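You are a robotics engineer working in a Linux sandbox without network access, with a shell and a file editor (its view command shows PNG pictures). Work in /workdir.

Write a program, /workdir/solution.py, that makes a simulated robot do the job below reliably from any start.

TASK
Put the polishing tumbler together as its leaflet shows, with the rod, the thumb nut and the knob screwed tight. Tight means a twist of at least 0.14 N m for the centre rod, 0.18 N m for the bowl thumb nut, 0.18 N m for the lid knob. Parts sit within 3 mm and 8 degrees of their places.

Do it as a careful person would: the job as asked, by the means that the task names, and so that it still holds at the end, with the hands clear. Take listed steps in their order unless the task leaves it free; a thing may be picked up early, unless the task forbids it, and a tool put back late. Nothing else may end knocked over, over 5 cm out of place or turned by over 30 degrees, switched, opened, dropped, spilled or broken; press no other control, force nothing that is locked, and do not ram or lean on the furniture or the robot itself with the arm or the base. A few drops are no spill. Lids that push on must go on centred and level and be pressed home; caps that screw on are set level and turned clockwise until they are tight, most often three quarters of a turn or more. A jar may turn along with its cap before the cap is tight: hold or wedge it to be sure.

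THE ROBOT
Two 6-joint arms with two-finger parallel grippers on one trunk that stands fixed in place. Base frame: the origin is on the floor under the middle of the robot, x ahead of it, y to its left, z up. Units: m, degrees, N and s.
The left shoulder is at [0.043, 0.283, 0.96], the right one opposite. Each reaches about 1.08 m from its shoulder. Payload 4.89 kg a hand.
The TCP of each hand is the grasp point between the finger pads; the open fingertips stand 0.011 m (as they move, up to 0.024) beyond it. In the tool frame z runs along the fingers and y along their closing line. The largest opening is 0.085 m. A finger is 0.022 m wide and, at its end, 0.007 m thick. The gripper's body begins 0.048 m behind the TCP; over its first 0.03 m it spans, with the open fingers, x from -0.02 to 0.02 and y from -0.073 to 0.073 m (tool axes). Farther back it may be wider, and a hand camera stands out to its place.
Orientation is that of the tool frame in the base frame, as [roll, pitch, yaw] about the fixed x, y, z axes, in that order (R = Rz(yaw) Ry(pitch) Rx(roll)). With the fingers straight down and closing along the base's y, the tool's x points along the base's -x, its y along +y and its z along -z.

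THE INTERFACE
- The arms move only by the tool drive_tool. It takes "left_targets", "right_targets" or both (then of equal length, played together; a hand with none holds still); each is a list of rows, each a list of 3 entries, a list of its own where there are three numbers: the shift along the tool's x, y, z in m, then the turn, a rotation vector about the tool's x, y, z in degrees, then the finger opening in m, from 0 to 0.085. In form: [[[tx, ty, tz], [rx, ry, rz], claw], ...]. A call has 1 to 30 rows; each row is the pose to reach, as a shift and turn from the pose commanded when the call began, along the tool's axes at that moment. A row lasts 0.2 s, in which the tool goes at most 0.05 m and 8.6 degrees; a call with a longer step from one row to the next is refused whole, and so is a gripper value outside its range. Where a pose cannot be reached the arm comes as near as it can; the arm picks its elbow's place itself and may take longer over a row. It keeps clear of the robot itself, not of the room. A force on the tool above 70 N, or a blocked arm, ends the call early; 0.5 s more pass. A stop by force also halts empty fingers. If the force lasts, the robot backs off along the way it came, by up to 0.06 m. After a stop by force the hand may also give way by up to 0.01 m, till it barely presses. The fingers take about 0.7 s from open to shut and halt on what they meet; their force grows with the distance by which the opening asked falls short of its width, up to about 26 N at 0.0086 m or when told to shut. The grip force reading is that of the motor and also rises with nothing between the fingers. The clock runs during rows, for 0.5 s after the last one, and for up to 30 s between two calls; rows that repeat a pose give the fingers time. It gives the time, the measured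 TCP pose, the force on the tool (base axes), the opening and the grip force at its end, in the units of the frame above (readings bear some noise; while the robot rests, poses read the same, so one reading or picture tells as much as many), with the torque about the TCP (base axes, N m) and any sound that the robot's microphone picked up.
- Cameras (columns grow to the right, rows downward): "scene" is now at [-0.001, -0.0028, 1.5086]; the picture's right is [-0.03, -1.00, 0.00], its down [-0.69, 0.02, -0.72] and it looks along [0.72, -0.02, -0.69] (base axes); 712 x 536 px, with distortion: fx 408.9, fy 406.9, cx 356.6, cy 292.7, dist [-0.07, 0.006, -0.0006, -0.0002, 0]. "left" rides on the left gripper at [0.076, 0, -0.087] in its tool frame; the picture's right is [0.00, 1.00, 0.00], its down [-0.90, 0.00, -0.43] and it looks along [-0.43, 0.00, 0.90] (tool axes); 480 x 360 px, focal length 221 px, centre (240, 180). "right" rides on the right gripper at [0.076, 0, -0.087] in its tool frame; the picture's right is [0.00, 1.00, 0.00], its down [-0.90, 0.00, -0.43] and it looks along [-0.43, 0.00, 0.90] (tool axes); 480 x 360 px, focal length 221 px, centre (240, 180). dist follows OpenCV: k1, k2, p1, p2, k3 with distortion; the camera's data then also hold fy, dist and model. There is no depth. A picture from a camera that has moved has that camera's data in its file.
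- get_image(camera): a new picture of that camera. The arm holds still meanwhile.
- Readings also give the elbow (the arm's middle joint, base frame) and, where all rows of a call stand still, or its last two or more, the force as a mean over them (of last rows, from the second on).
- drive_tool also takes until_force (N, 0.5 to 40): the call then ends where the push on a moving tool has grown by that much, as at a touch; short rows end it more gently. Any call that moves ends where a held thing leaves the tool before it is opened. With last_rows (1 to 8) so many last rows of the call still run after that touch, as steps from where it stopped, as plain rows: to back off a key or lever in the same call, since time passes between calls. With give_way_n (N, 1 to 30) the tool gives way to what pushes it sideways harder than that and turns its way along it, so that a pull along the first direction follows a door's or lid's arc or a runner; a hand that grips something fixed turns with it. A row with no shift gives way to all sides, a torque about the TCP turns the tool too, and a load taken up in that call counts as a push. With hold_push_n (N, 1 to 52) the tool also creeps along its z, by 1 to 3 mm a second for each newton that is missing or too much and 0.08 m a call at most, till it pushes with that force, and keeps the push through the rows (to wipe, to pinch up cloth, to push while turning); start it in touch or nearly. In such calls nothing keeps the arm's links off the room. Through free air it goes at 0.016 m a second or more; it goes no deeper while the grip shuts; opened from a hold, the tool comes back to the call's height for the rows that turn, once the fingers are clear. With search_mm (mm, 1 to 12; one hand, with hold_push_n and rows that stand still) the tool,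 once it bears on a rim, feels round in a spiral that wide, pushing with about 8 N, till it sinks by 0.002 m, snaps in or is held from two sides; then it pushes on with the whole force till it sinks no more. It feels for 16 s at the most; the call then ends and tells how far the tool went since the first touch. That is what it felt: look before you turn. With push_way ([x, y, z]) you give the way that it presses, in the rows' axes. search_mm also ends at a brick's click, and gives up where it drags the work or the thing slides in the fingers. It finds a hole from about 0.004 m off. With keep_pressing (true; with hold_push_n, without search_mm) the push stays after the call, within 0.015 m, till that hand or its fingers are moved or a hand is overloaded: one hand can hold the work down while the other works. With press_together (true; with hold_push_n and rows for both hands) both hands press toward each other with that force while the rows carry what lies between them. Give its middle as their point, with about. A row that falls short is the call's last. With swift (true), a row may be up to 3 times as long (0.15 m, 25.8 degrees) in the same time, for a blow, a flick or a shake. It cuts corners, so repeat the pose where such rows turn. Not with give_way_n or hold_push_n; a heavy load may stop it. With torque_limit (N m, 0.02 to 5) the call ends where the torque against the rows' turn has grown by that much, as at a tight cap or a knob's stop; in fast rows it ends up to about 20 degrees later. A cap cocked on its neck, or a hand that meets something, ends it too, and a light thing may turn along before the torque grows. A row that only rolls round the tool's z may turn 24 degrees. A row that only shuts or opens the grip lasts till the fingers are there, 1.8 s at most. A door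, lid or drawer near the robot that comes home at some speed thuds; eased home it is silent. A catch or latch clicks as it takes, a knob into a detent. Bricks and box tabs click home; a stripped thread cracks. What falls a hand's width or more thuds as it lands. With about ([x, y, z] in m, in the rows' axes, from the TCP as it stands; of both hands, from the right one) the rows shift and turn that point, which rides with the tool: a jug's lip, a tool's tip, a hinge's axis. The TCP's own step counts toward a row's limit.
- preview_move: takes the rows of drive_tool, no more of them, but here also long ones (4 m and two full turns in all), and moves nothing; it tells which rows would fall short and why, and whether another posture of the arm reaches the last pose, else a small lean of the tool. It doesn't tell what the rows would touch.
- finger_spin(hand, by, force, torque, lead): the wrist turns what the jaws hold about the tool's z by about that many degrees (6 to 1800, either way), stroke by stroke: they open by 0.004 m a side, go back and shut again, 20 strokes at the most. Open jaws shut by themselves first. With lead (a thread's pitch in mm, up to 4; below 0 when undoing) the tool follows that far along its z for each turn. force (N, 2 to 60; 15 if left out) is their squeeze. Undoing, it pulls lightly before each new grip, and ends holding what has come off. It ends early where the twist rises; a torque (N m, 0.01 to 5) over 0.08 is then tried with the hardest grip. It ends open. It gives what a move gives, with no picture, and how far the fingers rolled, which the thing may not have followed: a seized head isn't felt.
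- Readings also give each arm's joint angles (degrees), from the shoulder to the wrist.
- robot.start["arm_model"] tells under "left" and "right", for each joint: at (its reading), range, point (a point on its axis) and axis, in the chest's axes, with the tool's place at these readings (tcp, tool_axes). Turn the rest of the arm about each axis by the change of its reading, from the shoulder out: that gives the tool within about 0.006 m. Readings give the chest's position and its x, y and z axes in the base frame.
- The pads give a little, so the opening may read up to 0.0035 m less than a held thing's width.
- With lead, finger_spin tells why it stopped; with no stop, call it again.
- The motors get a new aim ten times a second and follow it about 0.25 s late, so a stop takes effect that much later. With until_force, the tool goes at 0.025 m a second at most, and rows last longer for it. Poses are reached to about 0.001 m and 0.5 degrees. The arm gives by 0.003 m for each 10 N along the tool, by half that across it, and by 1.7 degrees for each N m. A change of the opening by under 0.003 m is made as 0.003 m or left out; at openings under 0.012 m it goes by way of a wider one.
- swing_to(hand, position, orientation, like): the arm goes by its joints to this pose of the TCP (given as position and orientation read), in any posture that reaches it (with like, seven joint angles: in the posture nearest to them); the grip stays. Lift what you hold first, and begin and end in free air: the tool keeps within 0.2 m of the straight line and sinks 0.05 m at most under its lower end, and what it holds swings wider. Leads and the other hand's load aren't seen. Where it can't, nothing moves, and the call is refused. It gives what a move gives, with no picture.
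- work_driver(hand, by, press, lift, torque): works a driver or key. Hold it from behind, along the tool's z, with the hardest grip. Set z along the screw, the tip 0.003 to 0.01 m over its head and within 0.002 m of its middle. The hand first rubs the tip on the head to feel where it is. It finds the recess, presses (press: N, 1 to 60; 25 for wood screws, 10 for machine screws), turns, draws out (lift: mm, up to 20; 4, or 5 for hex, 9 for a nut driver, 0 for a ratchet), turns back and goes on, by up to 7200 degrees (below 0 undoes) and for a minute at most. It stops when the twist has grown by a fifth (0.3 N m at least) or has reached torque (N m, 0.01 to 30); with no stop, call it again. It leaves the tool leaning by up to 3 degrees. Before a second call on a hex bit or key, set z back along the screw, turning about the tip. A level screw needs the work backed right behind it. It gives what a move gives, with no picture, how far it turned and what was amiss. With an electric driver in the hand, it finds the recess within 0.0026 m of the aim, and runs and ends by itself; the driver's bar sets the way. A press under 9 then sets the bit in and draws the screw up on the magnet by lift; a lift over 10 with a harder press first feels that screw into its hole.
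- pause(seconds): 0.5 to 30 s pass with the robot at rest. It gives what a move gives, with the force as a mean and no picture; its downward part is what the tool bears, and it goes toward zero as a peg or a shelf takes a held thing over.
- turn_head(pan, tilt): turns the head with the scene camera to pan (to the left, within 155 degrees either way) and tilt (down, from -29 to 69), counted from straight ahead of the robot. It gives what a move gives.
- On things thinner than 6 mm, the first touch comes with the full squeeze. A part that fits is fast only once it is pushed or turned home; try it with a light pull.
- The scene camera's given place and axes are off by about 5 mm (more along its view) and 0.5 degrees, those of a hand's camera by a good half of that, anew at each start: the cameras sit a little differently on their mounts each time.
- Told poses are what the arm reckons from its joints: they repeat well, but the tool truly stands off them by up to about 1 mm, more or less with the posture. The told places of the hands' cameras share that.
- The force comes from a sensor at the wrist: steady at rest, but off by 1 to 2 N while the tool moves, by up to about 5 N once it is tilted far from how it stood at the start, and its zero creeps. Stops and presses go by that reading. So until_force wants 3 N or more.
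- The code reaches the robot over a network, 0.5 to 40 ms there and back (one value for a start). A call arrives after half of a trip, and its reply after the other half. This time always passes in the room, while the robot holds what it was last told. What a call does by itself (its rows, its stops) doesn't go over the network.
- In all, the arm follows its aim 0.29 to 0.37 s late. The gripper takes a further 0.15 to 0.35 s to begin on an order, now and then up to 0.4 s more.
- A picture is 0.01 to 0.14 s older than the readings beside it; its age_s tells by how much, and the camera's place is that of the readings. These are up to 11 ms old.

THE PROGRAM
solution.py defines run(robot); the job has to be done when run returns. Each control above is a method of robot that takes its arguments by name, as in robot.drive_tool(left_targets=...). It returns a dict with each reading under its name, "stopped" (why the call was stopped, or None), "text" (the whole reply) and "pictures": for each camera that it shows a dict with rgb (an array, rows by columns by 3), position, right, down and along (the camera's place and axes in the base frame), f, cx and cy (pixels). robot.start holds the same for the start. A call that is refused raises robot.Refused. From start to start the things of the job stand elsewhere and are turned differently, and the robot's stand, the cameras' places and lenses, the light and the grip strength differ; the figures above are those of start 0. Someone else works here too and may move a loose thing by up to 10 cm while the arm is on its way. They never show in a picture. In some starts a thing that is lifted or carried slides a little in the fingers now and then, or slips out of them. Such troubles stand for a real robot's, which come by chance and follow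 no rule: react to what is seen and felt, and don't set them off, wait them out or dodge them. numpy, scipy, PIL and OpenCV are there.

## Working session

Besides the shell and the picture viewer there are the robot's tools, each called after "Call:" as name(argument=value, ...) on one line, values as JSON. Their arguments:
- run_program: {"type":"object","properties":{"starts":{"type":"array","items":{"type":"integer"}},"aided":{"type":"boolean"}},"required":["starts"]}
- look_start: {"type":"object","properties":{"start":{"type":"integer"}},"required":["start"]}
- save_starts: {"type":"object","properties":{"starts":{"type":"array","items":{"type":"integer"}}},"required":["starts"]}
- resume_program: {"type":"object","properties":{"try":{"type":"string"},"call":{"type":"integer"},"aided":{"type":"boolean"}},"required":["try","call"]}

Start 0 reads:
clock: 0.0
left_position: [0.6207, 0.216, 1.0235]
left_orientation: [-179.9, 0.0, 179.9]
left_contact_force: [0.0, 0.0, 0.0]
left_ft_torque: [0.0, 0.0, 0.0]
left_width: 0.0852
left_grasp_force: 0.1
left_joint angles: [7.0, 14.2, 0.0, 91.6, 105.8, 89.9, 6.8]
left_elbow: [0.162, 0.4, 1.3721]
right_position: [0.6143, -0.3329, 1.0651]
right_orientation: [180.0, 0.0, 180.0]
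right_contact_force: [0.0, 0.0, 0.0]
right_ft_torque: [0.0, 0.0, 0.0]
right_width: 0.0852
right_grasp_force: 0.0
right_joint angles: [-4.9, 8.1, 0.0, 92.7, 100.8, 90.0, -4.9]
right_elbow: [0.1201, -0.418, 1.381]
chest position: [-0.0001, -0.0001, 0.9599]
chest axes: [[1.0, 0.0, 0.0], [0.0, 1.0, 0.0], [0.0, 0.0, 1.0]]
head pan, tilt: [-1.9, 43.6]
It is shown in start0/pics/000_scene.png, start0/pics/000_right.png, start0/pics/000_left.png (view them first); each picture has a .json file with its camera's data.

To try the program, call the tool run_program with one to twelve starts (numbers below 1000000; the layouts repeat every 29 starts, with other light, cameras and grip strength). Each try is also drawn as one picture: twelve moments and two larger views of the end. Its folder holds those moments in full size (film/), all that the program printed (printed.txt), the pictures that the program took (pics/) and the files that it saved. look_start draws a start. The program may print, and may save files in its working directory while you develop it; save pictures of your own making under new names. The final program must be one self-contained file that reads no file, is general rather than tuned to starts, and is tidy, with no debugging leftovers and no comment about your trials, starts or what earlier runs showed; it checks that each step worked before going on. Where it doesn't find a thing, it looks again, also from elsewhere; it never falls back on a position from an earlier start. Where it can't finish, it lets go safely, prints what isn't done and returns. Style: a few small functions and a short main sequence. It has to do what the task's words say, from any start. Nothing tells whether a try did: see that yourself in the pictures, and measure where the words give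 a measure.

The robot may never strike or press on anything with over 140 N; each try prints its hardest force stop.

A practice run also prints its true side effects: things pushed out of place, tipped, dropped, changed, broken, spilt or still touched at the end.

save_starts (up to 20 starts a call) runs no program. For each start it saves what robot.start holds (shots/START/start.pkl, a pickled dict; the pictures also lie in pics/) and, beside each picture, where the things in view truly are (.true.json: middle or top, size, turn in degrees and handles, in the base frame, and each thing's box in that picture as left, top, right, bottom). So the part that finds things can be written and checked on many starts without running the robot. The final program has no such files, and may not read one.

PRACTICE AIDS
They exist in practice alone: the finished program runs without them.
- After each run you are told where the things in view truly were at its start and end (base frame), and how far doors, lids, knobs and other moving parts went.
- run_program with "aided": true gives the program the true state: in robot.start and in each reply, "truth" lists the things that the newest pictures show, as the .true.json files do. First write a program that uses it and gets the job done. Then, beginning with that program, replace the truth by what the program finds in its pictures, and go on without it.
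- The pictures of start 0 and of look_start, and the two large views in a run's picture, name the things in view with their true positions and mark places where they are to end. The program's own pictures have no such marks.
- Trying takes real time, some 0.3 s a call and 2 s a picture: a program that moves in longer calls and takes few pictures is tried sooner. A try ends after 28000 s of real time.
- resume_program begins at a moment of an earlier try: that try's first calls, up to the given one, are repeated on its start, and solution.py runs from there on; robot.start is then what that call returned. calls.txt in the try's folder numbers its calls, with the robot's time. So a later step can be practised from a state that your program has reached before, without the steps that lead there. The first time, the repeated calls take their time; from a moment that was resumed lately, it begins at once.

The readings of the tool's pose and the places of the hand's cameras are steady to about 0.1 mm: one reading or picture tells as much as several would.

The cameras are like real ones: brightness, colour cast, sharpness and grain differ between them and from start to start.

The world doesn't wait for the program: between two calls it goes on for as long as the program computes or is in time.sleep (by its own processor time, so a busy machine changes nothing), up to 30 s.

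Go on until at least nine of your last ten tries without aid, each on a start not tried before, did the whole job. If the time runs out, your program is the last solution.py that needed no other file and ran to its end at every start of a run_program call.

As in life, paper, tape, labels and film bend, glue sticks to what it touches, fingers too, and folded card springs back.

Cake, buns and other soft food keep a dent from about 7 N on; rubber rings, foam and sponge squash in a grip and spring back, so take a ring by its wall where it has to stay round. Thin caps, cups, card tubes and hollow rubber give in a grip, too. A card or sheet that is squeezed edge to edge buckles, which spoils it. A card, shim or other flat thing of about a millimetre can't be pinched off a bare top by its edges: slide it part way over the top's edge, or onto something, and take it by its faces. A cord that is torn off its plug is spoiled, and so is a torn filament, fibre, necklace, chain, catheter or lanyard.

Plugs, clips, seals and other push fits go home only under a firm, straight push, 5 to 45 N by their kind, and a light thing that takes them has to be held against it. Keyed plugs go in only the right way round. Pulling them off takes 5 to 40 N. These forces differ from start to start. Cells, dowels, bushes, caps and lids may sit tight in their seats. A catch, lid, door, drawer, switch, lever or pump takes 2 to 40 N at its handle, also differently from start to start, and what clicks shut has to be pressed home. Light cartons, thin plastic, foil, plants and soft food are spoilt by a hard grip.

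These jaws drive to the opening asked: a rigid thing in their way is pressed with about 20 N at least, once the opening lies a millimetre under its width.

```bash
cd /workdir && ls -laR . | head -60 && cat start0/pics/*.json; nproc; free -g; python3 -c "import cv2, numpy, scipy; print(cv2.__version__, numpy.__version__, scipy.__version__)"
```

```text
.:
total 16
drwxr-xr-x  4 agent agent 4096 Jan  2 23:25 .
drwxr-xr-x 22 root  root  4096 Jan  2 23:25 ..
drwxr-xr-x  2 agent agent 4096 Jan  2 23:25 pics
drwxr-xr-x  3 agent agent 4096 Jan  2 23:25 start0

./pics:
total 8
drwxr-xr-x 2 agent agent 4096 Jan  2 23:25 .
drwxr-xr-x 4 agent agent 4096 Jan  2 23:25 ..

./start0:
total 12
drwxr-xr-x 3 agent agent 4096 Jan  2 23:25 .
drwxr-xr-x 4 agent agent 4096 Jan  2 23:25 ..
drwxr-xr-x 2 agent agent 4096 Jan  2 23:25 pics

./start0/pics:
total 980
drwxr-xr-x 2 agent agent   4096 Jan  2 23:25 .
drwxr-xr-x 3 agent agent   4096 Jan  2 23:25 ..
-rw-r--r-- 1 agent agent    197 Jan  1  1970 000_left.json
-rw-r--r-- 1 agent agent 231342 Jan  1  1970 000_left.png
-rw-r--r-- 1 agent agent    198 Jan  1  1970 000_right.json
-rw-r--r-- 1 agent agent 271089 Jan  1  1970 000_right.png
-rw-r--r-- 1 agent agent    276 Jan  1  1970 000_scene.json
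-rw-r--r-- 1 agent agent 472204 Jan  1  1970 000_scene.png
{"position": [0.5448, 0.2166, 1.1096], "right": [0.0028, 1.0, -0.0018], "down": [0.9024, -0.0017, 0.4309], "along": [0.4309, -0.0029, -0.9024], "f": 221.0, "cx": 240.0, "cy": 180.0, "age_s": 0.049}{"position": [0.5381, -0.3325, 1.1516], "right": [0.0009, 1.0, -0.0004], "down": [0.9025, -0.0006, 0.4306], "along": [0.4306, -0.0007, -0.9025], "f": 221.0, "cx": 240.0, "cy": 180.0, "age_s": 0.049}{"position": [-0.001, -0.0028, 1.5086], "right": [-0.0329, -0.9995, 0.0], "down": [-0.6891, 0.0227, -0.7243], "along": [0.7239, -0.0239, -0.6895], "f": 408.9, "cx": 356.6, "cy": 292.7, "fy": 406.9, "dist": [-0.07, 0.006, -0.0006, -0.0002, 0], "model": "radial", "age_s": 0.03}2
               total        used        free      shared  buff/cache   available
Mem:               3           0           3           0           0           3
Swap:              0           0           0
4.12.0 2.3.5 1.16.1
```

View /workdir/start0/pics/000_scene.png

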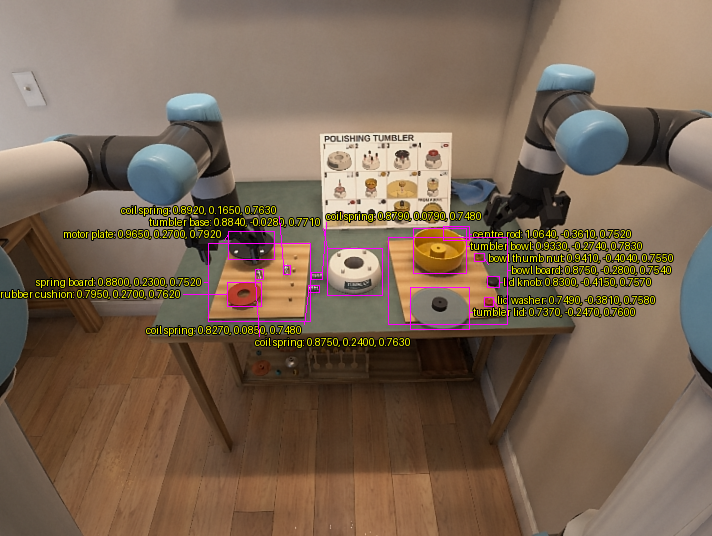

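View /workdir/start0/pics/000_right.png

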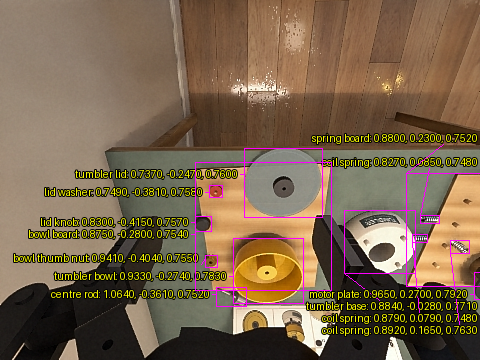

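View /workdir/start0/pics/000_left.png

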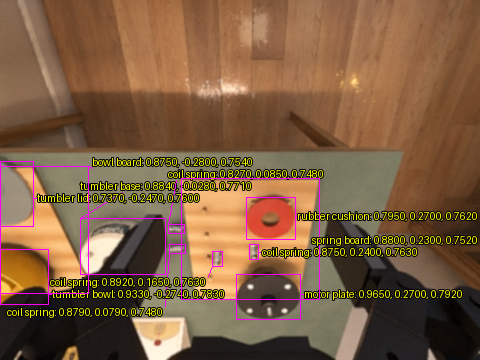

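Call:
save_starts(starts=[0,1,2,3,4,5,6,7,8,9,10,11,12,13,14,15])

```text
shots/0: start.pkl, pics/000_scene.true.json, pics/000_right.true.json, pics/000_left.true.json
shots/1: start.pkl, pics/000_scene.true.json, pics/000_right.true.json, pics/000_left.true.json
shots/2: start.pkl, pics/000_scene.true.json, pics/000_right.true.json, pics/000_left.true.json
shots/3: start.pkl, pics/000_scene.true.json, pics/000_right.true.json, pics/000_left.true.json
shots/4: start.pkl, pics/000_scene.true.json, pics/000_right.true.json, pics/000_left.true.json
shots/5: start.pkl, pics/000_scene.true.json, pics/000_right.true.json, pics/000_left.true.json
shots/6: start.pkl, pics/000_scene.true.json, pics/000_right.true.json, pics/000_left.true.json
shots/7: start.pkl, pics/000_scene.true.json, pics/000_right.true.json, pics/000_left.true.json
shots/8: start.pkl, pics/000_scene.true.json, pics/000_right.true.json, pics/000_left.true.json
shots/9: start.pkl, pics/000_scene.true.json, pics/000_right.true.json, pics/000_left.true.json
shots/10: start.pkl, pics/000_scene.true.json, pics/000_right.true.json, pics/000_left.true.json
shots/11: start.pkl, pics/000_scene.true.json, pics/000_right.true.json, pics/000_left.true.json
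shots/12: start.pkl, pics/000_scene.true.json, pics/000_right.true.json, pics/000_left.true.json
shots/13: start.pkl, pics/000_scene.true.json, pics/000_right.true.json, pics/000_left.true.json
shots/14: start.pkl, pics/000_scene.true.json, pics/000_right.true.json, pics/000_left.true.json
shots/15: start.pkl, pics/000_scene.true.json, pics/000_right.true.json, pics/000_left.true.json
```

Call:
look_start(start=1)

```text
clock: 0.0
left_position: [0.5518, 0.0969, 1.0198]
left_orientation: [180.0, 0.0, -180.0]
left_contact_force: [0.0, 0.0, 0.0]
left_ft_torque: [0.0, 0.0, 0.0]
left_width: 0.0852
left_grasp_force: 0.1
left_joint angles: [20.1, 13.2, 0.0, 93.3, 106.6, 90.0, 20.1]
left_elbow: [0.1491, 0.3801, 1.3741]
right_position: [0.5979, -0.3637, 1.0639]
right_orientation: [-179.8, 0.1, -180.0]
right_contact_force: [0.0, 0.0, 0.0]
right_ft_torque: [0.0, 0.0, 0.0]
right_width: 0.0852
right_grasp_force: 0.0
right_joint angles: [-8.3, 5.3, 0.0, 96.1, 101.5, 90.2, -8.3]
right_elbow: [0.1001, -0.419, 1.383]
chest position: [0.0001, -0.0, 0.96]
chest axes: [[1.0, 0.0, 0.0], [0.0, 1.0, 0.0], [0.0, 0.0, 1.0]]
head pan, tilt: [-2.5, 42.8]
pictures: runs/002_start1/pics/000_scene.png, runs/002_start1/pics/000_right.png, runs/002_start1/pics/000_left.png
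```

```bash
cd /workdir && cat shots/0/pics/000_scene.true.json; echo; python3 -c "
import pickle
d=pickle.load(open('shots/0/start.pkl','rb'))
for k,v in d.items():
    if k=='pictures':
        for c,p in v.items(): print(c,{a:(b.shape if hasattr(b,'shape') and b.size>10 else b) for a,b in p.items()})
    else: print(k,':',v)
"
```

```text
{"time_s": 0.0, "things": [{"name": "tumbler base", "centre": [0.884, -0.028, 0.771], "size": [0.156, 0.156, 0.062], "yaw": -82.0, "tilt": 0, "foot_top_z": [0.74, 0.802], "box": [327, 248, 382, 295]}, {"name": "coil spring", "centre": [0.827, 0.085, 0.748], "size": [0.018, 0.018, 0.03], "yaw": 179.0, "tilt": 90, "foot_top_z": [0.737, 0.76], "box": [308, 285, 319, 292]}, {"name": "coil spring", "centre": [0.879, 0.079, 0.748], "size": [0.018, 0.018, 0.03], "yaw": -179.0, "tilt": 90, "foot_top_z": [0.737, 0.76], "box": [311, 272, 322, 279]}, {"name": "coil spring", "centre": [0.892, 0.165, 0.763], "size": [0.018, 0.018, 0.03], "yaw": -135.0, "tilt": 0, "foot_top_z": [0.748, 0.778], "box": [283, 265, 290, 274]}, {"name": "coil spring", "centre": [0.875, 0.24, 0.763], "size": [0.018, 0.018, 0.03], "yaw": -76.0, "tilt": 0, "foot_top_z": [0.748, 0.778], "box": [255, 269, 263, 279]}, {"name": "motor plate", "centre": [0.965, 0.27, 0.792], "size": [0.132, 0.132, 0.089], "yaw": -90.0, "tilt": 0, "foot_top_z": [0.748, 0.837], "box": [228, 231, 274, 259]}, {"name": "rubber cushion", "centre": [0.795, 0.27, 0.762], "size": [0.092, 0.092, 0.004], "yaw": -90.0, "tilt": 0, "foot_top_z": [0.76, 0.764], "box": [227, 282, 261, 306]}, {"name": "tumbler bowl", "centre": [0.933, -0.274, 0.783], "size": [0.15, 0.15, 0.07], "yaw": -88.0, "tilt": 0, "foot_top_z": [0.748, 0.818], "box": [413, 228, 466, 273]}, {"name": "tumbler lid", "centre": [0.737, -0.247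, 0.76], "size": [0.154, 0.154, 0.025], "yaw": 103.0, "tilt": 0, "foot_top_z": [0.748, 0.773], "box": [410, 287, 469, 329]}, {"name": "lid washer", "centre": [0.749, -0.381, 0.758], "size": [0.026, 0.026, 0.005], "yaw": -87.0, "tilt": 0, "foot_top_z": [0.756, 0.761], "box": [484, 297, 493, 306]}, {"name": "centre rod", "centre": [1.064, -0.361, 0.752], "size": [0.025, 0.025, 0.089], "yaw": -125.0, "tilt": 90, "foot_top_z": [0.74, 0.765], "box": [443, 226, 469, 240]}, {"name": "bowl thumb nut", "centre": [0.941, -0.404, 0.755], "size": [0.028, 0.028, 0.014], "yaw": 174.0, "tilt": 0, "foot_top_z": [0.748, 0.762], "box": [474, 253, 484, 261]}, {"name": "lid knob", "centre": [0.83, -0.415, 0.757], "size": [0.034, 0.034, 0.019], "yaw": -17.0, "tilt": 0, "foot_top_z": [0.748, 0.767], "box": [487, 276, 499, 287]}, {"name": "spring board", "centre": [0.88, 0.23, 0.752], "size": [0.25, 0.32, 0.024], "yaw": -90.0, "tilt": 0, "foot_top_z": [0.74, 0.764], "box": [208, 243, 310, 321]}, {"name": "bowl board", "centre": [0.875, -0.28, 0.754], "size": [0.27, 0.35, 0.028], "yaw": -87.0, "tilt": 0, "foot_top_z": [0.74, 0.768], "box": [388, 237, 507, 324]}]}
stopped : None
text : clock: 0.0
left_position: [0.6207, 0.216, 1.0235]
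left_orientation: [-179.9, 0.0, 179.9]
left_contact_force: [0.0, 0.0, 0.0]
left_ft_torque: [0.0, 0.0, 0.0]
left_width: 0.0852
left_grasp_force: 0.1
left_joint angles: [7.0, 14.2, 0.0, 91.6, 105.8, 89.9, 6.8]
left_elbow: [0.162, 0.4, 1.3721]
right_position: [0.6143, -0.3329, 1.0651]
right_orientation: [180.0, 0.0, 180.0]
right_contact_force: [0.0, 0.0, 0.0]
right_ft_torque: [0.0, 0.0, 0.0]
right_width: 0.0852
right_grasp_force: 0.0
right_joint angles: [-4.9, 8.1, 0.0, 92.7, 100.8, 90.0, -4.9]
right_elbow: [0.1201, -0.418, 1.381]
chest position: [-0.0001, -0.0001, 0.9599]
chest axes: [[1.0, 0.0, 0.0], [0.0, 1.0, 0.0], [0.0, 0.0, 1.0]]
head pan, tilt: [-1.9, 43.6]
clock : 0.0
left_position : [0.6207, 0.216, 1.0235]
left_orientation : [-179.9, 0.0, 179.9]
left_contact_force : [0.0, 0.0, 0.0]
left_ft_torque : [0.0, 0.0, 0.0]
left_width : 0.0852
left_grasp_force : 0.1
left_joint angles : [7.0, 14.2, 0.0, 91.6, 105.8, 89.9, 6.8]
left_elbow : [0.162, 0.4, 1.3721]
right_position : [0.6143, -0.3329, 1.0651]
right_orientation : [180.0, 0.0, 180.0]
right_contact_force : [0.0, 0.0, 0.0]
right_ft_torque : [0.0, 0.0, 0.0]
right_width : 0.0852
right_grasp_force : 0.0
right_joint angles : [-4.9, 8.1, 0.0, 92.7, 100.8, 90.0, -4.9]
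right_elbow : [0.1201, -0.418, 1.381]
chest position : [-0.0001, -0.0001, 0.9599]
chest axes : [[1.0, 0.0, 0.0], [0.0, 1.0, 0.0], [0.0, 0.0, 1.0]]
head pan, tilt : [-1.9, 43.6]
scene {'position': array([-1.0000e-03, -2.8000e-03,  1.5086e+00]), 'right': array([-0.0329, -0.9995,  0.    ]), 'down': array([-0.6891,  0.0227, -0.7243]), 'along': array([ 0.7239, -0.0239, -0.6895]), 'f': 408.9, 'cx': 356.6, 'cy': 292.7, 'fy': 406.9, 'dist': array([-0.07  ,  0.006 , -0.0006, -0.0002,  0.    ]), 'model': 'radial', 'age_s': 0.03, 'rgb': (536, 712, 3)}
right {'position': array([ 0.5381, -0.3325,  1.1516]), 'right': array([ 9.e-04,  1.e+00, -4.e-04]), 'down': array([ 9.025e-01, -6.000e-04,  4.306e-01]), 'along': array([ 4.306e-01, -7.000e-04, -9.025e-01]), 'f': 221.0, 'cx': 240.0, 'cy': 180.0, 'age_s': 0.049, 'rgb': (360, 480, 3)}
left {'position': array([0.5448, 0.2166, 1.1096]), 'right': array([ 0.0028,  1.    , -0.0018]), 'down': array([ 0.9024, -0.0017,  0.4309]), 'along': array([ 0.4309, -0.0029, -0.9024]), 'f': 221.0, 'cx': 240.0, 'cy': 180.0, 'age_s': 0.049, 'rgb': (360, 480, 3)}
arm_model : {'left': {'at': [6.96, 14.15, 0.0, 91.63, 105.81, 89.9, 6.83], 'range': [[-170.0, 170.0], [-95.0, 112.0], [0.0, 0.0], [2.0, 164.0], [-66.0, 273.0], [-170.0, 170.0], [-175.0, 175.0]], 'point': [[0.06, 0.42, 0.0], [0.0433, 0.283, 0.0], [0.0433, 0.283, 0.0], [0.1623, 0.4005, 0.4121], [0.5367, 0.3547, 0.3055], [0.5213, 0.2287, 0.3055], [0.6206, 0.2164, 0.2055]], 'axis': [[0.0, 0.0, -1.0], [0.1212, 0.9926, 0.0], [0.0, 0.0, 0.0], [0.1212, 0.9926, 0.0], [-0.1212, -0.9926, 0.0], [0.9926, -0.1212, 0.0005], [-0.0003, 0.0017, 1.0]], 'slides': [False, False, False, False, False, False, False], 'tcp': [0.6207, 0.2161, 0.0635], 'tool_axes': [[-1.0, 0.0023, -0.0003], [0.0023, 1.0, -0.0017], [0.0003, -0.0017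, -1.0]]}, 'right': {'at': [-4.89, 8.1, 0.0, 92.73, 100.83, 90.01, -4.86], 'range': [[-170.0, 170.0], [-95.0, 112.0], [0.0, 0.0], [2.0, 164.0], [-66.0, 273.0], [-170.0, 170.0], [-175.0, 175.0]], 'point': [[0.06, -0.42, 0.0], [0.0718, -0.2825, 0.0], [0.0718, -0.2825, 0.0], [0.1203, -0.4181, 0.4208], [0.5039, -0.451, 0.3471], [0.5147, -0.3244, 0.3471], [0.6143, -0.333, 0.2471]], 'axis': [[0.0, 0.0, 1.0], [0.0853, 0.9964, 0.0], [0.0, 0.0, 0.0], [0.0853, 0.9964, 0.0], [-0.0853, -0.9964, 0.0], [-0.9964, 0.0853, 0.0], [0.0, -0.0002, -1.0]], 'slides': [False, False, False, False, False, False, False], 'tcp': [0.6143, -0.333, 0.1051], 'tool_axes': [[-1.0, 0.0005, 0.0], [0.0005, 1.0, -0.0002], [0.0, -0.0002, -1.0]]}}
```

View /workdir/runs/002_start1/pics/000_scene.png

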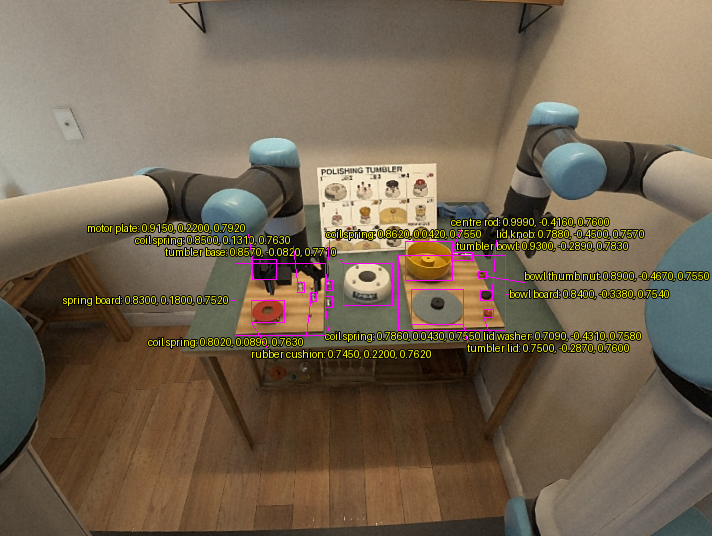

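```bash
cd /workdir && python3 -c "
import json,pickle
for s in range(16):
    th={}
    L=[]
    for c in ['scene','left','right']:
        for t in json.load(open(f'shots/{s}/pics/000_{c}.true.json'))['things']:
            th[(t['name'],tuple(t['centre']))]=t
    d=pickle.load(open(f'shots/{s}/start.pkl','rb'))
    print('start',s,d['left_position'],d['right_position'],d['head pan, tilt'])
    for k,t in sorted(th.items()): print('   ',t['name'],t['centre'],t['size'],t['yaw'],t['tilt'],t['foot_top_z'],{a:b for a,b in t.items() if a not in('name','centre','size','yaw','tilt','foot_top_z','box')} or '')
" | head -280
python3 -c "
from PIL import Image
import pickle
W=Image.new('RGB',(4*480,4*290))
for s in range(16):
    d=pickle.load(open(f'/workdir/shots/{s}/start.pkl','rb'))
    im=Image.fromarray(d['pictures']['scene']['rgb']).crop((120,100,600,390))
    W.paste(im,((s%4)*480,(s//4)*290))
W.save('/workdir/pics/all.png')
"
```

```text
start 0 [0.6207, 0.216, 1.0235] [0.6143, -0.3329, 1.0651] [-1.9, 43.6]
    bowl board [0.875, -0.28, 0.754] [0.27, 0.35, 0.028] -87.0 0 [0.74, 0.768] 
    bowl thumb nut [0.941, -0.404, 0.755] [0.028, 0.028, 0.014] 174.0 0 [0.748, 0.762] 
    centre rod [1.064, -0.361, 0.752] [0.025, 0.025, 0.089] -125.0 90 [0.74, 0.765] 
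    coil spring [0.827, 0.085, 0.748] [0.018, 0.018, 0.03] 179.0 90 [0.737, 0.76] 
    coil spring [0.875, 0.24, 0.763] [0.018, 0.018, 0.03] -76.0 0 [0.748, 0.778] 
    coil spring [0.879, 0.079, 0.748] [0.018, 0.018, 0.03] -179.0 90 [0.737, 0.76] 
    coil spring [0.892, 0.165, 0.763] [0.018, 0.018, 0.03] -135.0 0 [0.748, 0.778] 
    lid knob [0.83, -0.415, 0.757] [0.034, 0.034, 0.019] -17.0 0 [0.748, 0.767] 
    lid washer [0.749, -0.381, 0.758] [0.026, 0.026, 0.005] -87.0 0 [0.756, 0.761] 
    motor plate [0.965, 0.27, 0.792] [0.132, 0.132, 0.089] -90.0 0 [0.748, 0.837] 
    rubber cushion [0.795, 0.27, 0.762] [0.092, 0.092, 0.004] -90.0 0 [0.76, 0.764] 
    spring board [0.88, 0.23, 0.752] [0.25, 0.32, 0.024] -90.0 0 [0.74, 0.764] 
    tumbler base [0.884, -0.028, 0.771] [0.156, 0.156, 0.062] -82.0 0 [0.74, 0.802] 
    tumbler bowl [0.933, -0.274, 0.783] [0.15, 0.15, 0.07] -88.0 0 [0.748, 0.818] 
    tumbler lid [0.737, -0.247, 0.76] [0.154, 0.154, 0.025] 103.0 0 [0.748, 0.773] 
start 1 [0.5518, 0.0969, 1.0198] [0.5979, -0.3637, 1.0639] [-2.5, 42.8]
    bowl board [0.84, -0.338, 0.754] [0.27, 0.35, 0.028] -91.0 0 [0.74, 0.768] 
    bowl thumb nut [0.89, -0.467, 0.755] [0.028, 0.028, 0.014] -99.0 0 [0.748, 0.762] 
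    centre rod [0.999, -0.416, 0.76] [0.025, 0.025, 0.089] 72.0 90 [0.748, 0.773] 
    coil spring [0.786, 0.043, 0.755] [0.018, 0.018, 0.03] 176.0 0 [0.74, 0.77] 
    coil spring [0.802, 0.089, 0.763] [0.018, 0.018, 0.03] -37.0 0 [0.748, 0.778] 
    coil spring [0.85, 0.131, 0.763] [0.018, 0.018, 0.03] 171.0 0 [0.748, 0.778] 
    coil spring [0.862, 0.042, 0.755] [0.018, 0.018, 0.03] 178.0 0 [0.74, 0.77] 
    lid knob [0.788, -0.45, 0.757] [0.034, 0.034, 0.019] -95.0 0 [0.748, 0.767] 
    lid washer [0.709, -0.431, 0.758] [0.026, 0.026, 0.005] -91.0 0 [0.756, 0.761] 
    motor plate [0.915, 0.22, 0.792] [0.132, 0.132, 0.089] -90.0 0 [0.748, 0.837] 
    rubber cushion [0.745, 0.22, 0.762] [0.092, 0.092, 0.004] -90.0 0 [0.76, 0.764] 
    spring board [0.83, 0.18, 0.752] [0.25, 0.32, 0.024] -90.0 0 [0.74, 0.764] 
    tumbler base [0.857, -0.082, 0.771] [0.156, 0.156, 0.062] -100.0 0 [0.74, 0.802] 
    tumbler bowl [0.93, -0.289, 0.783] [0.15, 0.15, 0.07] -91.0 0 [0.748, 0.818] 
    tumbler lid [0.75, -0.287, 0.76] [0.154, 0.154, 0.025] -91.0 0 [0.748, 0.773] 
start 2 [0.3805, -0.0755, 1.0836] [0.2054, -0.7869, 1.0149] [-40.9, 47.7]
    bowl board [0.393, -0.718, 0.754] [0.27, 0.35, 0.028] -135.0 0 [0.74, 0.768] 
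    bowl thumb nut [0.308, -0.822, 0.755] [0.028, 0.028, 0.014] -85.0 0 [0.748, 0.762] 
    centre rod [0.456, -0.86, 0.76] [0.025, 0.025, 0.089] -139.0 90 [0.748, 0.773] 
    coil spring [0.55, -0.337, 0.748] [0.018, 0.018, 0.03] -51.0 90 [0.737, 0.76] 
    coil spring [0.607, -0.355, 0.763] [0.018, 0.018, 0.03] -126.0 0 [0.748, 0.778] 
    coil spring [0.662, -0.409, 0.763] [0.018, 0.018, 0.03] -122.0 0 [0.748, 0.778] 
    coil spring [0.744, -0.465, 0.763] [0.018, 0.018, 0.03] -139.0 0 [0.748, 0.778] 
    lid knob [0.287, -0.72, 0.757] [0.034, 0.034, 0.019] 131.0 0 [0.748, 0.767] 
    lid washer [0.234, -0.693, 0.758] [0.026, 0.026, 0.005] -135.0 0 [0.756, 0.761] 
    motor plate [0.842, -0.387, 0.792] [0.132, 0.132, 0.089] -139.0 0 [0.748, 0.837] 
    rubber cushion [0.73, -0.259, 0.762] [0.092, 0.092, 0.004] -139.0 0 [0.76, 0.764] 
    tumbler base [0.551, -0.53, 0.771] [0.156, 0.156, 0.062] -126.0 0 [0.74, 0.802] 
    tumbler bowl [0.492, -0.746, 0.783] [0.15, 0.15, 0.07] -135.0 0 [0.748, 0.818] 
    tumbler lid [0.364, -0.619, 0.76] [0.154, 0.154, 0.025] -135.0 0 [0.748, 0.773] 
start 3 [0.6466, 0.2644, 1.0458] [0.5412, -0.3434, 1.0491] [-2.8, 42.5]
    bowl board [0.835, -0.28, 0.754] [0.27, 0.35, 0.028] -90.0 0 [0.74, 0.768] 
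    bowl thumb nut [0.801, -0.423, 0.751] [0.028, 0.028, 0.014] 36.0 34 [0.734, 0.768] 
    centre rod [1.033, -0.4, 0.752] [0.025, 0.025, 0.089] -72.0 90 [0.739, 0.766] 
    coil spring [0.734, 0.107, 0.763] [0.018, 0.018, 0.03] 57.0 0 [0.748, 0.778] 
    coil spring [0.742, 0.143, 0.763] [0.018, 0.018, 0.03] -84.0 0 [0.748, 0.778] 
    coil spring [0.788, 0.124, 0.763] [0.018, 0.018, 0.03] -173.0 0 [0.748, 0.778] 
    coil spring [0.91, 0.13, 0.763] [0.018, 0.018, 0.03] 146.0 0 [0.748, 0.778] 
    lid knob [0.764, -0.359, 0.757] [0.034, 0.034, 0.019] -137.0 0 [0.748, 0.767] 
    lid washer [0.705, -0.375, 0.758] [0.026, 0.026, 0.005] -90.0 0 [0.756, 0.761] 
    motor plate [0.913, 0.286, 0.792] [0.132, 0.132, 0.089] -84.0 0 [0.748, 0.837] 
    rubber cushion [0.744, 0.269, 0.762] [0.092, 0.092, 0.004] -84.0 0 [0.76, 0.764] 
    spring board [0.833, 0.238, 0.752] [0.25, 0.32, 0.024] -84.0 0 [0.74, 0.764] 
    tumbler base [0.87, -0.015, 0.771] [0.156, 0.156, 0.062] -94.0 0 [0.74, 0.802] 
    tumbler bowl [0.925, -0.23, 0.783] [0.15, 0.15, 0.07] -90.0 0 [0.748, 0.818] 
    tumbler lid [0.745, -0.23, 0.76] [0.154, 0.154, 0.025] -90.0 0 [0.748, 0.773] 
start 4 [0.5602, -0.0022, 1.089] [0.3083, -0.7763, 1.0582] [-37.5, 45.0]
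    bowl board [0.414, -0.681, 0.754] [0.27, 0.35, 0.028] -133.0 0 [0.74, 0.768] 
    bowl thumb nut [0.405, -0.802, 0.755] [0.028, 0.028, 0.014] 133.0 0 [0.748, 0.762] 
    centre rod [0.565, -0.884, 0.753] [0.025, 0.025, 0.089] 147.0 90 [0.74, 0.765] 
    coil spring [0.625, -0.295, 0.763] [0.018, 0.018, 0.03] -86.0 0 [0.748, 0.778] 
    coil spring [0.655, -0.361, 0.763] [0.018, 0.018, 0.03] 164.0 0 [0.748, 0.778] 
    coil spring [0.681, -0.335, 0.763] [0.018, 0.018, 0.03] 70.0 0 [0.748, 0.778] 
    coil spring [0.798, -0.443, 0.763] [0.018, 0.018, 0.03] -133.0 0 [0.748, 0.778] 
    lid knob [0.324, -0.767, 0.757] [0.034, 0.034, 0.019] -55.0 0 [0.748, 0.767] 
    lid washer [0.254, -0.663, 0.758] [0.026, 0.026, 0.005] -133.0 0 [0.756, 0.761] 
    motor plate [0.887, -0.355, 0.792] [0.132, 0.132, 0.089] -133.0 0 [0.748, 0.837] 
    rubber cushion [0.763, -0.239, 0.762] [0.092, 0.092, 0.004] -133.0 0 [0.76, 0.764] 
    tumbler base [0.595, -0.492, 0.771] [0.156, 0.156, 0.062] -146.0 0 [0.74, 0.802] 
    tumbler bowl [0.514, -0.706, 0.783] [0.15, 0.15, 0.07] -133.0 0 [0.748, 0.818] 
    tumbler lid [0.382, -0.584, 0.76] [0.154, 0.154, 0.025] -133.0 0 [0.748, 0.773] 
start 5 [0.6149, 0.1532, 1.0327] [0.6829, -0.4297, 1.0111] [-6.2, 44.5]
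    bowl board [0.835, -0.28, 0.754] [0.27, 0.35, 0.028] -90.0 0 [0.74, 0.768] 
    bowl thumb nut [0.921, -0.394, 0.755] [0.028, 0.028, 0.014] 63.0 0 [0.748, 0.762] 
    centre rod [1.019, -0.408, 0.76] [0.025, 0.025, 0.089] -22.0 90 [0.748, 0.773] 
    coil spring [0.675, 0.143, 0.763] [0.018, 0.018, 0.03] -111.0 0 [0.748, 0.778] 
    coil spring [0.798, 0.112, 0.763] [0.018, 0.018, 0.03] 24.0 0 [0.748, 0.778] 
    coil spring [0.853, 0.082, 0.748] [0.018, 0.018, 0.03] 1.0 90 [0.737, 0.76] 
    coil spring [0.889, 0.091, 0.755] [0.018, 0.018, 0.03] -95.0 0 [0.74, 0.77] 
    lid knob [0.772, -0.427, 0.753] [0.034, 0.034, 0.019] -111.0 26 [0.735, 0.771] 
    lid washer [0.705, -0.375, 0.758] [0.026, 0.026, 0.005] -90.0 0 [0.756, 0.761] 
    motor plate [0.915, 0.27, 0.792] [0.132, 0.132, 0.089] -90.0 0 [0.748, 0.837] 
    rubber cushion [0.745, 0.27, 0.762] [0.092, 0.092, 0.004] -90.0 0 [0.76, 0.764] 
    spring board [0.83, 0.23, 0.752] [0.25, 0.32, 0.024] -90.0 0 [0.74, 0.764] 
    tumbler base [0.844, -0.027, 0.771] [0.156, 0.156, 0.062] -99.0 0 [0.74, 0.802] 
    tumbler bowl [0.925, -0.23, 0.783] [0.15, 0.15, 0.07] -90.0 0 [0.748, 0.818] 
    tumbler lid [0.745, -0.23, 0.76] [0.154, 0.154, 0.025] -90.0 0 [0.748, 0.773] 
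start 6 [0.5948, 0.2068, 1.0518] [0.5967, -0.3668, 1.0555] [-3.0, 43.7]
    bowl board [0.786, -0.294, 0.754] [0.27, 0.35, 0.028] -90.0 0 [0.74, 0.768] 
    bowl thumb nut [0.779, -0.416, 0.755] [0.028, 0.028, 0.014] 177.0 0 [0.748, 0.762] 
    centre rod [1.026, -0.368, 0.752] [0.025, 0.025, 0.089] 135.0 90 [0.735, 0.77] 
    coil spring [0.628, 0.146, 0.763] [0.018, 0.018, 0.03] 62.0 0 [0.748, 0.778] 
    coil spring [0.728, 0.095, 0.755] [0.018, 0.018, 0.03] -124.0 0 [0.74, 0.77] 
    coil spring [0.775, 0.167, 0.763] [0.018, 0.018, 0.03] -16.0 0 [0.748, 0.778] 
    coil spring [0.827, 0.082, 0.748] [0.018, 0.018, 0.03] 179.0 90 [0.737, 0.76] 
    lid knob [0.727, -0.374, 0.757] [0.034, 0.034, 0.019] -162.0 0 [0.748, 0.767] 
    lid washer [0.656, -0.389, 0.758] [0.026, 0.026, 0.005] -90.0 0 [0.756, 0.761] 
    motor plate [0.865, 0.27, 0.792] [0.132, 0.132, 0.089] -90.0 0 [0.748, 0.837] 
    rubber cushion [0.695, 0.27, 0.762] [0.092, 0.092, 0.004] -90.0 0 [0.76, 0.764] 
    spring board [0.78, 0.23, 0.752] [0.25, 0.32, 0.024] -90.0 0 [0.74, 0.764] 
    tumbler base [0.822, -0.04, 0.771] [0.156, 0.156, 0.062] -92.0 0 [0.74, 0.802] 
    tumbler bowl [0.876, -0.244, 0.783] [0.15, 0.15, 0.07] -90.0 0 [0.748, 0.818] 
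    tumbler lid [0.696, -0.244, 0.76] [0.154, 0.154, 0.025] -90.0 0 [0.748, 0.773] 
start 7 [0.6144, 0.2215, 1.043] [0.6135, -0.2869, 1.0115] [-8.9, 35.9]
    bowl board [0.835, -0.28, 0.754] [0.27, 0.35, 0.028] -90.0 0 [0.74, 0.768] 
    bowl thumb nut [0.871, -0.349, 0.755] [0.028, 0.028, 0.014] 54.0 0 [0.748, 0.762] 
    centre rod [0.983, -0.351, 0.76] [0.025, 0.025, 0.089] 89.0 90 [0.746, 0.775] 
    coil spring [0.683, 0.12, 0.763] [0.018, 0.018, 0.03] 4.0 0 [0.748, 0.778] 
    coil spring [0.753, 0.115, 0.763] [0.018, 0.018, 0.03] -157.0 0 [0.748, 0.778] 
    coil spring [0.834, 0.254, 0.763] [0.018, 0.018, 0.03] -108.0 0 [0.748, 0.778] 
    coil spring [0.841, 0.156, 0.763] [0.018, 0.018, 0.03] 165.0 0 [0.748, 0.778] 
    lid knob [0.873, -0.423, 0.754] [0.034, 0.034, 0.019] 70.0 34 [0.734, 0.774] 
    lid washer [0.705, -0.375, 0.758] [0.026, 0.026, 0.005] -90.0 0 [0.756, 0.761] 
    motor plate [0.923, 0.277, 0.792] [0.132, 0.132, 0.089] -90.0 0 [0.748, 0.837] 
    rubber cushion [0.753, 0.277, 0.762] [0.092, 0.092, 0.004] -90.0 0 [0.76, 0.764] 
    spring board [0.838, 0.237, 0.752] [0.25, 0.32, 0.024] -90.0 0 [0.74, 0.764] 
    tumbler base [0.871, -0.008, 0.771] [0.156, 0.156, 0.062] -81.0 0 [0.74, 0.802] 
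    tumbler bowl [0.925, -0.23, 0.783] [0.15, 0.15, 0.07] -90.0 0 [0.748, 0.818] 
    tumbler lid [0.745, -0.23, 0.76] [0.154, 0.154, 0.025] -90.0 0 [0.748, 0.773] 
start 8 [0.5501, 0.1051, 1.0523] [0.4978, -0.3646, 1.0578] [4.1, 38.9]
    bowl board [0.785, -0.33, 0.754] [0.27, 0.35, 0.028] -90.0 0 [0.74, 0.768] 
    bowl thumb nut [0.714, -0.384, 0.755] [0.028, 0.028, 0.014] 91.0 0 [0.748, 0.762] 
    centre rod [1.01, -0.421, 0.752] [0.025, 0.025, 0.089] 27.0 90 [0.735, 0.77] 
    coil spring [0.706, 0.047, 0.748] [0.018, 0.018, 0.03] 4.0 90 [0.737, 0.76] 
    coil spring [0.76, 0.042, 0.755] [0.018, 0.018, 0.03] -34.0 0 [0.74, 0.77] 
    coil spring [0.803, 0.135, 0.763] [0.018, 0.018, 0.03] 124.0 0 [0.748, 0.778] 
    coil spring [0.846, 0.059, 0.748] [0.018, 0.018, 0.03] -170.0 90 [0.737, 0.76] 
    lid knob [0.763, -0.43, 0.757] [0.034, 0.034, 0.019] 66.0 0 [0.748, 0.767] 
    lid washer [0.655, -0.425, 0.758] [0.026, 0.026, 0.005] -90.0 0 [0.756, 0.761] 
    motor plate [0.871, 0.255, 0.792] [0.132, 0.132, 0.089] -84.0 0 [0.748, 0.837] 
    rubber cushion [0.702, 0.238, 0.762] [0.092, 0.092, 0.004] -84.0 0 [0.76, 0.764] 
    spring board [0.791, 0.207, 0.752] [0.25, 0.32, 0.024] -84.0 0 [0.74, 0.764] 
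    tumbler base [0.852, -0.088, 0.771] [0.156, 0.156, 0.062] -81.0 0 [0.74, 0.802] 
    tumbler bowl [0.875, -0.28, 0.783] [0.15, 0.15, 0.07] -90.0 0 [0.748, 0.818] 
    tumbler lid [0.695, -0.28, 0.76] [0.154, 0.154, 0.025] -90.0 0 [0.748, 0.773] 
start 9 [0.6738, 0.2692, 1.0213] [0.5999, -0.3651, 1.0927] [9.3, 32.9]
    bowl board [0.786, -0.29, 0.754] [0.27, 0.35, 0.028] -93.0 0 [0.74, 0.768] 
    bowl thumb nut [0.874, -0.411, 0.755] [0.028, 0.028, 0.014] 38.0 0 [0.748, 0.762] 
    centre rod [0.966, -0.409, 0.752] [0.025, 0.025, 0.089] -131.0 90 [0.74, 0.765] 
    coil spring [0.736, 0.138, 0.763] [0.018, 0.018, 0.03] -72.0 0 [0.748, 0.778] 
    coil spring [0.796, 0.123, 0.763] [0.018, 0.018, 0.03] 51.0 0 [0.748, 0.778] 
    coil spring [0.804, 0.172, 0.763] [0.018, 0.018, 0.03] 19.0 0 [0.748, 0.778] 
    coil spring [0.843, 0.092, 0.755] [0.018, 0.018, 0.03] -76.0 0 [0.74, 0.77] 
    lid knob [0.769, -0.361, 0.757] [0.034, 0.034, 0.019] 156.0 0 [0.748, 0.767] 
    lid washer [0.651, -0.379, 0.758] [0.026, 0.026, 0.005] -93.0 0 [0.756, 0.761] 
    motor plate [0.88, 0.284, 0.792] [0.132, 0.132, 0.089] -90.0 0 [0.748, 0.837] 
    rubber cushion [0.71, 0.283, 0.762] [0.092, 0.092, 0.004] -90.0 0 [0.76, 0.764] 
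    spring board [0.795, 0.243, 0.752] [0.25, 0.32, 0.024] -90.0 0 [0.74, 0.764] 
    tumbler base [0.743, -0.041, 0.771] [0.156, 0.156, 0.062] -89.0 0 [0.74, 0.802] 
    tumbler bowl [0.878, -0.244, 0.783] [0.15, 0.15, 0.07] -93.0 0 [0.748, 0.818] 
    tumbler lid [0.698, -0.236, 0.76] [0.154, 0.154, 0.025] -93.0 0 [0.748, 0.773] 
start 10 [0.659, 0.1532, 0.9991] [0.617, -0.2856, 1.0459] [-5.1, 44.0]
    bowl board [0.785, -0.28, 0.754] [0.27, 0.35, 0.028] -90.0 0 [0.74, 0.768] 
    bowl thumb nut [0.839, -0.363, 0.755] [0.028, 0.028, 0.014] 30.0 0 [0.748, 0.762] 
    centre rod [0.928, -0.373, 0.76] [0.025, 0.025, 0.089] -83.0 90 [0.748, 0.773] 
    coil spring [0.757, 0.078, 0.748] [0.018, 0.018, 0.03] -4.0 90 [0.737, 0.76] 
    coil spring [0.775, 0.174, 0.763] [0.018, 0.018, 0.03] 149.0 0 [0.748, 0.778] 
    coil spring [0.798, 0.107, 0.763] [0.018, 0.018, 0.03] 97.0 0 [0.748, 0.778] 
    coil spring [0.86, 0.145, 0.763] [0.018, 0.018, 0.03] -90.0 0 [0.748, 0.778] 
    lid knob [0.748, -0.411, 0.757] [0.034, 0.034, 0.019] 121.0 0 [0.748, 0.767] 
    lid washer [0.655, -0.375, 0.758] [0.026, 0.026, 0.005] -90.0 0 [0.756, 0.761] 
    motor plate [0.865, 0.27, 0.792] [0.132, 0.132, 0.089] -90.0 0 [0.748, 0.837] 
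    rubber cushion [0.695, 0.27, 0.762] [0.092, 0.092, 0.004] -90.0 0 [0.76, 0.764] 
    spring board [0.78, 0.23, 0.752] [0.25, 0.32, 0.024] -90.0 0 [0.74, 0.764] 
    tumbler base [0.777, -0.017, 0.771] [0.156, 0.156, 0.062] -87.0 0 [0.74, 0.802] 
    tumbler bowl [0.875, -0.23, 0.783] [0.15, 0.15, 0.07] -90.0 0 [0.748, 0.818] 
    tumbler lid [0.659, -0.232, 0.76] [0.154, 0.154, 0.025] 35.0 0 [0.748, 0.773] 
start 11 [0.6636, 0.2649, 1.0496] [0.5865, -0.224, 1.0302] [-1.2, 43.8]
    bowl board [0.835, -0.28, 0.754] [0.27, 0.35, 0.028] -90.0 0 [0.74, 0.768] 
    bowl thumb nut [0.836, -0.393, 0.755] [0.028, 0.028, 0.014] -66.0 0 [0.748, 0.762] 
    centre rod [1.004, -0.4, 0.752] [0.025, 0.025, 0.089] 171.0 90 [0.74, 0.765] 
    coil spring [0.693, 0.101, 0.763] [0.018, 0.018, 0.03] 165.0 0 [0.748, 0.778] 
    coil spring [0.77, 0.073, 0.748] [0.018, 0.018, 0.03] -1.0 90 [0.737, 0.76] 
    coil spring [0.835, 0.368, 0.755] [0.018, 0.018, 0.03] -75.0 0 [0.74, 0.77] 
    coil spring [0.852, 0.166, 0.763] [0.018, 0.018, 0.03] 94.0 0 [0.748, 0.778] 
    lid knob [0.772, -0.356, 0.757] [0.034, 0.034, 0.019] -146.0 0 [0.748, 0.767] 
    lid washer [0.705, -0.375, 0.758] [0.026, 0.026, 0.005] -90.0 0 [0.756, 0.761] 
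    motor plate [0.922, 0.258, 0.792] [0.132, 0.132, 0.089] -91.0 0 [0.748, 0.837] 
    rubber cushion [0.752, 0.261, 0.762] [0.092, 0.092, 0.004] -91.0 0 [0.76, 0.764] 
    spring board [0.837, 0.22, 0.752] [0.25, 0.32, 0.024] -91.0 0 [0.74, 0.764] 
    tumbler base [0.801, -0.031, 0.771] [0.156, 0.156, 0.062] -99.0 0 [0.74, 0.802] 
    tumbler bowl [0.925, -0.23, 0.783] [0.15, 0.15, 0.07] -90.0 0 [0.748, 0.818] 
    tumbler lid [0.745, -0.23, 0.76] [0.154, 0.154, 0.025] -90.0 0 [0.748, 0.773] 
start 12 [0.5388, 0.1542, 1.0414] [0.5779, -0.3903, 1.0665] [-5.8, 44.9]
    bowl board [0.785, -0.33, 0.754] [0.27, 0.35, 0.028] -90.0 0 [0.74, 0.768] 
    bowl thumb nut [0.841, -0.459, 0.755] [0.028, 0.028, 0.014] 59.0 0 [0.748, 0.762] 
    centre rod [1.065, -0.369, 0.752] [0.025, 0.025, 0.089] 27.0 90 [0.738, 0.767] 
    coil spring [0.681, 0.054, 0.748] [0.018, 0.018, 0.03] 4.0 90 [0.737, 0.76] 
    coil spring [0.764, 0.089, 0.763] [0.018, 0.018, 0.03] -93.0 0 [0.748, 0.778] 
    coil spring [0.804, 0.087, 0.763] [0.018, 0.018, 0.03] -117.0 0 [0.748, 0.778] 
    coil spring [0.856, 0.123, 0.763] [0.018, 0.018, 0.03] -89.0 0 [0.748, 0.778] 
    lid knob [0.74, -0.46, 0.757] [0.034, 0.034, 0.019] -108.0 0 [0.748, 0.767] 
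    lid washer [0.655, -0.425, 0.758] [0.026, 0.026, 0.005] -90.0 0 [0.756, 0.761] 
    motor plate [0.858, 0.248, 0.792] [0.132, 0.132, 0.089] -89.0 0 [0.748, 0.837] 
    rubber cushion [0.688, 0.244, 0.762] [0.092, 0.092, 0.004] -89.0 0 [0.76, 0.764] 
    spring board [0.774, 0.206, 0.752] [0.25, 0.32, 0.024] -89.0 0 [0.74, 0.764] 
    tumbler base [0.802, -0.085, 0.771] [0.156, 0.156, 0.062] -84.0 0 [0.74, 0.802] 
    tumbler bowl [0.875, -0.28, 0.783] [0.15, 0.15, 0.07] -90.0 0 [0.748, 0.818] 
    tumbler lid [0.653, -0.313, 0.76] [0.154, 0.154, 0.025] 173.0 0 [0.748, 0.773] 
start 13 [0.5323, 0.1772, 1.0956] [0.5781, -0.3516, 1.0941] [-7.6, 43.0]
    bowl board [0.826, -0.36, 0.754] [0.27, 0.35, 0.028] -85.0 0 [0.74, 0.768] 
    bowl thumb nut [0.867, -0.419, 0.755] [0.028, 0.028, 0.014] -61.0 0 [0.748, 0.762] 
    centre rod [1.077, -0.425, 0.749] [0.025, 0.025, 0.089] -109.0 99 [0.729, 0.77] 
    coil spring [0.699, 0.082, 0.763] [0.018, 0.018, 0.03] -6.0 0 [0.748, 0.778] 
    coil spring [0.755, 0.075, 0.763] [0.018, 0.018, 0.03] -4.0 0 [0.748, 0.778] 
    coil spring [0.857, 0.063, 0.763] [0.018, 0.018, 0.03] 14.0 0 [0.748, 0.778] 
    coil spring [0.925, 0.03, 0.748] [0.018, 0.018, 0.03] 4.0 90 [0.737, 0.76] 
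    lid knob [0.814, -0.456, 0.757] [0.034, 0.034, 0.019] 5.0 0 [0.748, 0.767] 
    lid washer [0.705, -0.466, 0.758] [0.026, 0.026, 0.005] -85.0 0 [0.756, 0.761] 
    motor plate [0.915, 0.22, 0.792] [0.132, 0.132, 0.089] -90.0 0 [0.748, 0.837] 
    rubber cushion [0.745, 0.22, 0.762] [0.092, 0.092, 0.004] -90.0 0 [0.76, 0.764] 
    tumbler base [0.887, -0.07, 0.771] [0.156, 0.156, 0.062] -79.0 0 [0.74, 0.802] 
    tumbler bowl [0.911, -0.302, 0.783] [0.15, 0.15, 0.07] -85.0 0 [0.748, 0.818] 
    tumbler lid [0.732, -0.318, 0.76] [0.154, 0.154, 0.025] -85.0 0 [0.748, 0.773] 
start 14 [0.6213, 0.245, 1.0841] [0.4865, -0.2779, 1.1005] [-5.5, 44.4]
    bowl thumb nut [0.885, -0.347, 0.755] [0.028, 0.028, 0.014] 19.0 0 [0.748, 0.762] 
    centre rod [0.973, -0.411, 0.76] [0.025, 0.025, 0.089] -50.0 90 [0.748, 0.773] 
    coil spring [0.664, 0.136, 0.748] [0.018, 0.018, 0.03] 90.0 90 [0.737, 0.76] 
    coil spring [0.814, 0.118, 0.763] [0.018, 0.018, 0.03] 111.0 0 [0.748, 0.778] 
    coil spring [0.866, 0.155, 0.763] [0.018, 0.018, 0.03] -87.0 0 [0.748, 0.778] 
    coil spring [0.905, 0.093, 0.755] [0.018, 0.018, 0.03] 137.0 0 [0.74, 0.77] 
    lid knob [0.767, -0.385, 0.757] [0.034, 0.034, 0.019] 107.0 0 [0.748, 0.767] 
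    lid washer [0.703, -0.379, 0.758] [0.026, 0.026, 0.005] -91.0 0 [0.756, 0.761] 
    motor plate [0.925, 0.283, 0.792] [0.132, 0.132, 0.089] -87.0 0 [0.748, 0.837] 
    rubber cushion [0.755, 0.275, 0.762] [0.092, 0.092, 0.004] -87.0 0 [0.76, 0.764] 
    spring board [0.842, 0.239, 0.752] [0.25, 0.32, 0.024] -87.0 0 [0.74, 0.764] 
    tumbler base [0.818, -0.033, 0.771] [0.156, 0.156, 0.062] -89.0 0 [0.74, 0.802] 
    tumbler bowl [0.926, -0.238, 0.783] [0.15, 0.15, 0.07] -91.0 0 [0.748, 0.818] 
    tumbler lid [0.746, -0.235, 0.76] [0.154, 0.154, 0.025] -91.0 0 [0.748, 0.773] 
start 15 [0.5749, 0.238, 1.0081] [0.548, -0.319, 1.0857] [-1.3, 44.5]
    bowl board [0.818, -0.284, 0.754] [0.27, 0.35, 0.028] -88.0 0 [0.74, 0.768] 
    bowl thumb nut [0.853, -0.413, 0.755] [0.028, 0.028, 0.014] -60.0 0 [0.748, 0.762] 
    centre rod [1.054, -0.313, 0.749] [0.025, 0.025, 0.089] -56.0 99 [0.73, 0.768] 
    coil spring [0.721, 0.112, 0.763] [0.018, 0.018, 0.03] 163.0 0 [0.748, 0.778] 
    coil spring [0.772, 0.096, 0.755] [0.018, 0.018, 0.03] 16.0 0 [0.74, 0.77] 
    coil spring [0.848, 0.173, 0.763] [0.018, 0.018, 0.03] -121.0 0 [0.748, 0.778] 
    coil spring [0.861, 0.092, 0.755] [0.018, 0.018, 0.03] 72.0 0 [0.74, 0.77] 
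    lid knob [0.791, -0.347, 0.757] [0.034, 0.034, 0.019] 83.0 0 [0.748, 0.767] 
    lid washer [0.692, -0.385, 0.758] [0.026, 0.026, 0.005] -88.0 0 [0.756, 0.761] 
    motor plate [0.915, 0.27, 0.792] [0.132, 0.132, 0.089] -90.0 0 [0.748, 0.837] 
    rubber cushion [0.745, 0.27, 0.762] [0.092, 0.092, 0.004] -90.0 0 [0.76, 0.764] 
    spring board [0.83, 0.23, 0.752] [0.25, 0.32, 0.024] -90.0 0 [0.74, 0.764] 
    tumbler base [0.823, -0.025, 0.771] [0.156, 0.156, 0.062] -82.0 0 [0.74, 0.802] 
    tumbler bowl [0.906, -0.231, 0.783] [0.15, 0.15, 0.07] -88.0 0 [0.748, 0.818] 
    tumbler lid [0.726, -0.238, 0.76] [0.154, 0.154, 0.025] -88.0 0 [0.748, 0.773] 
```

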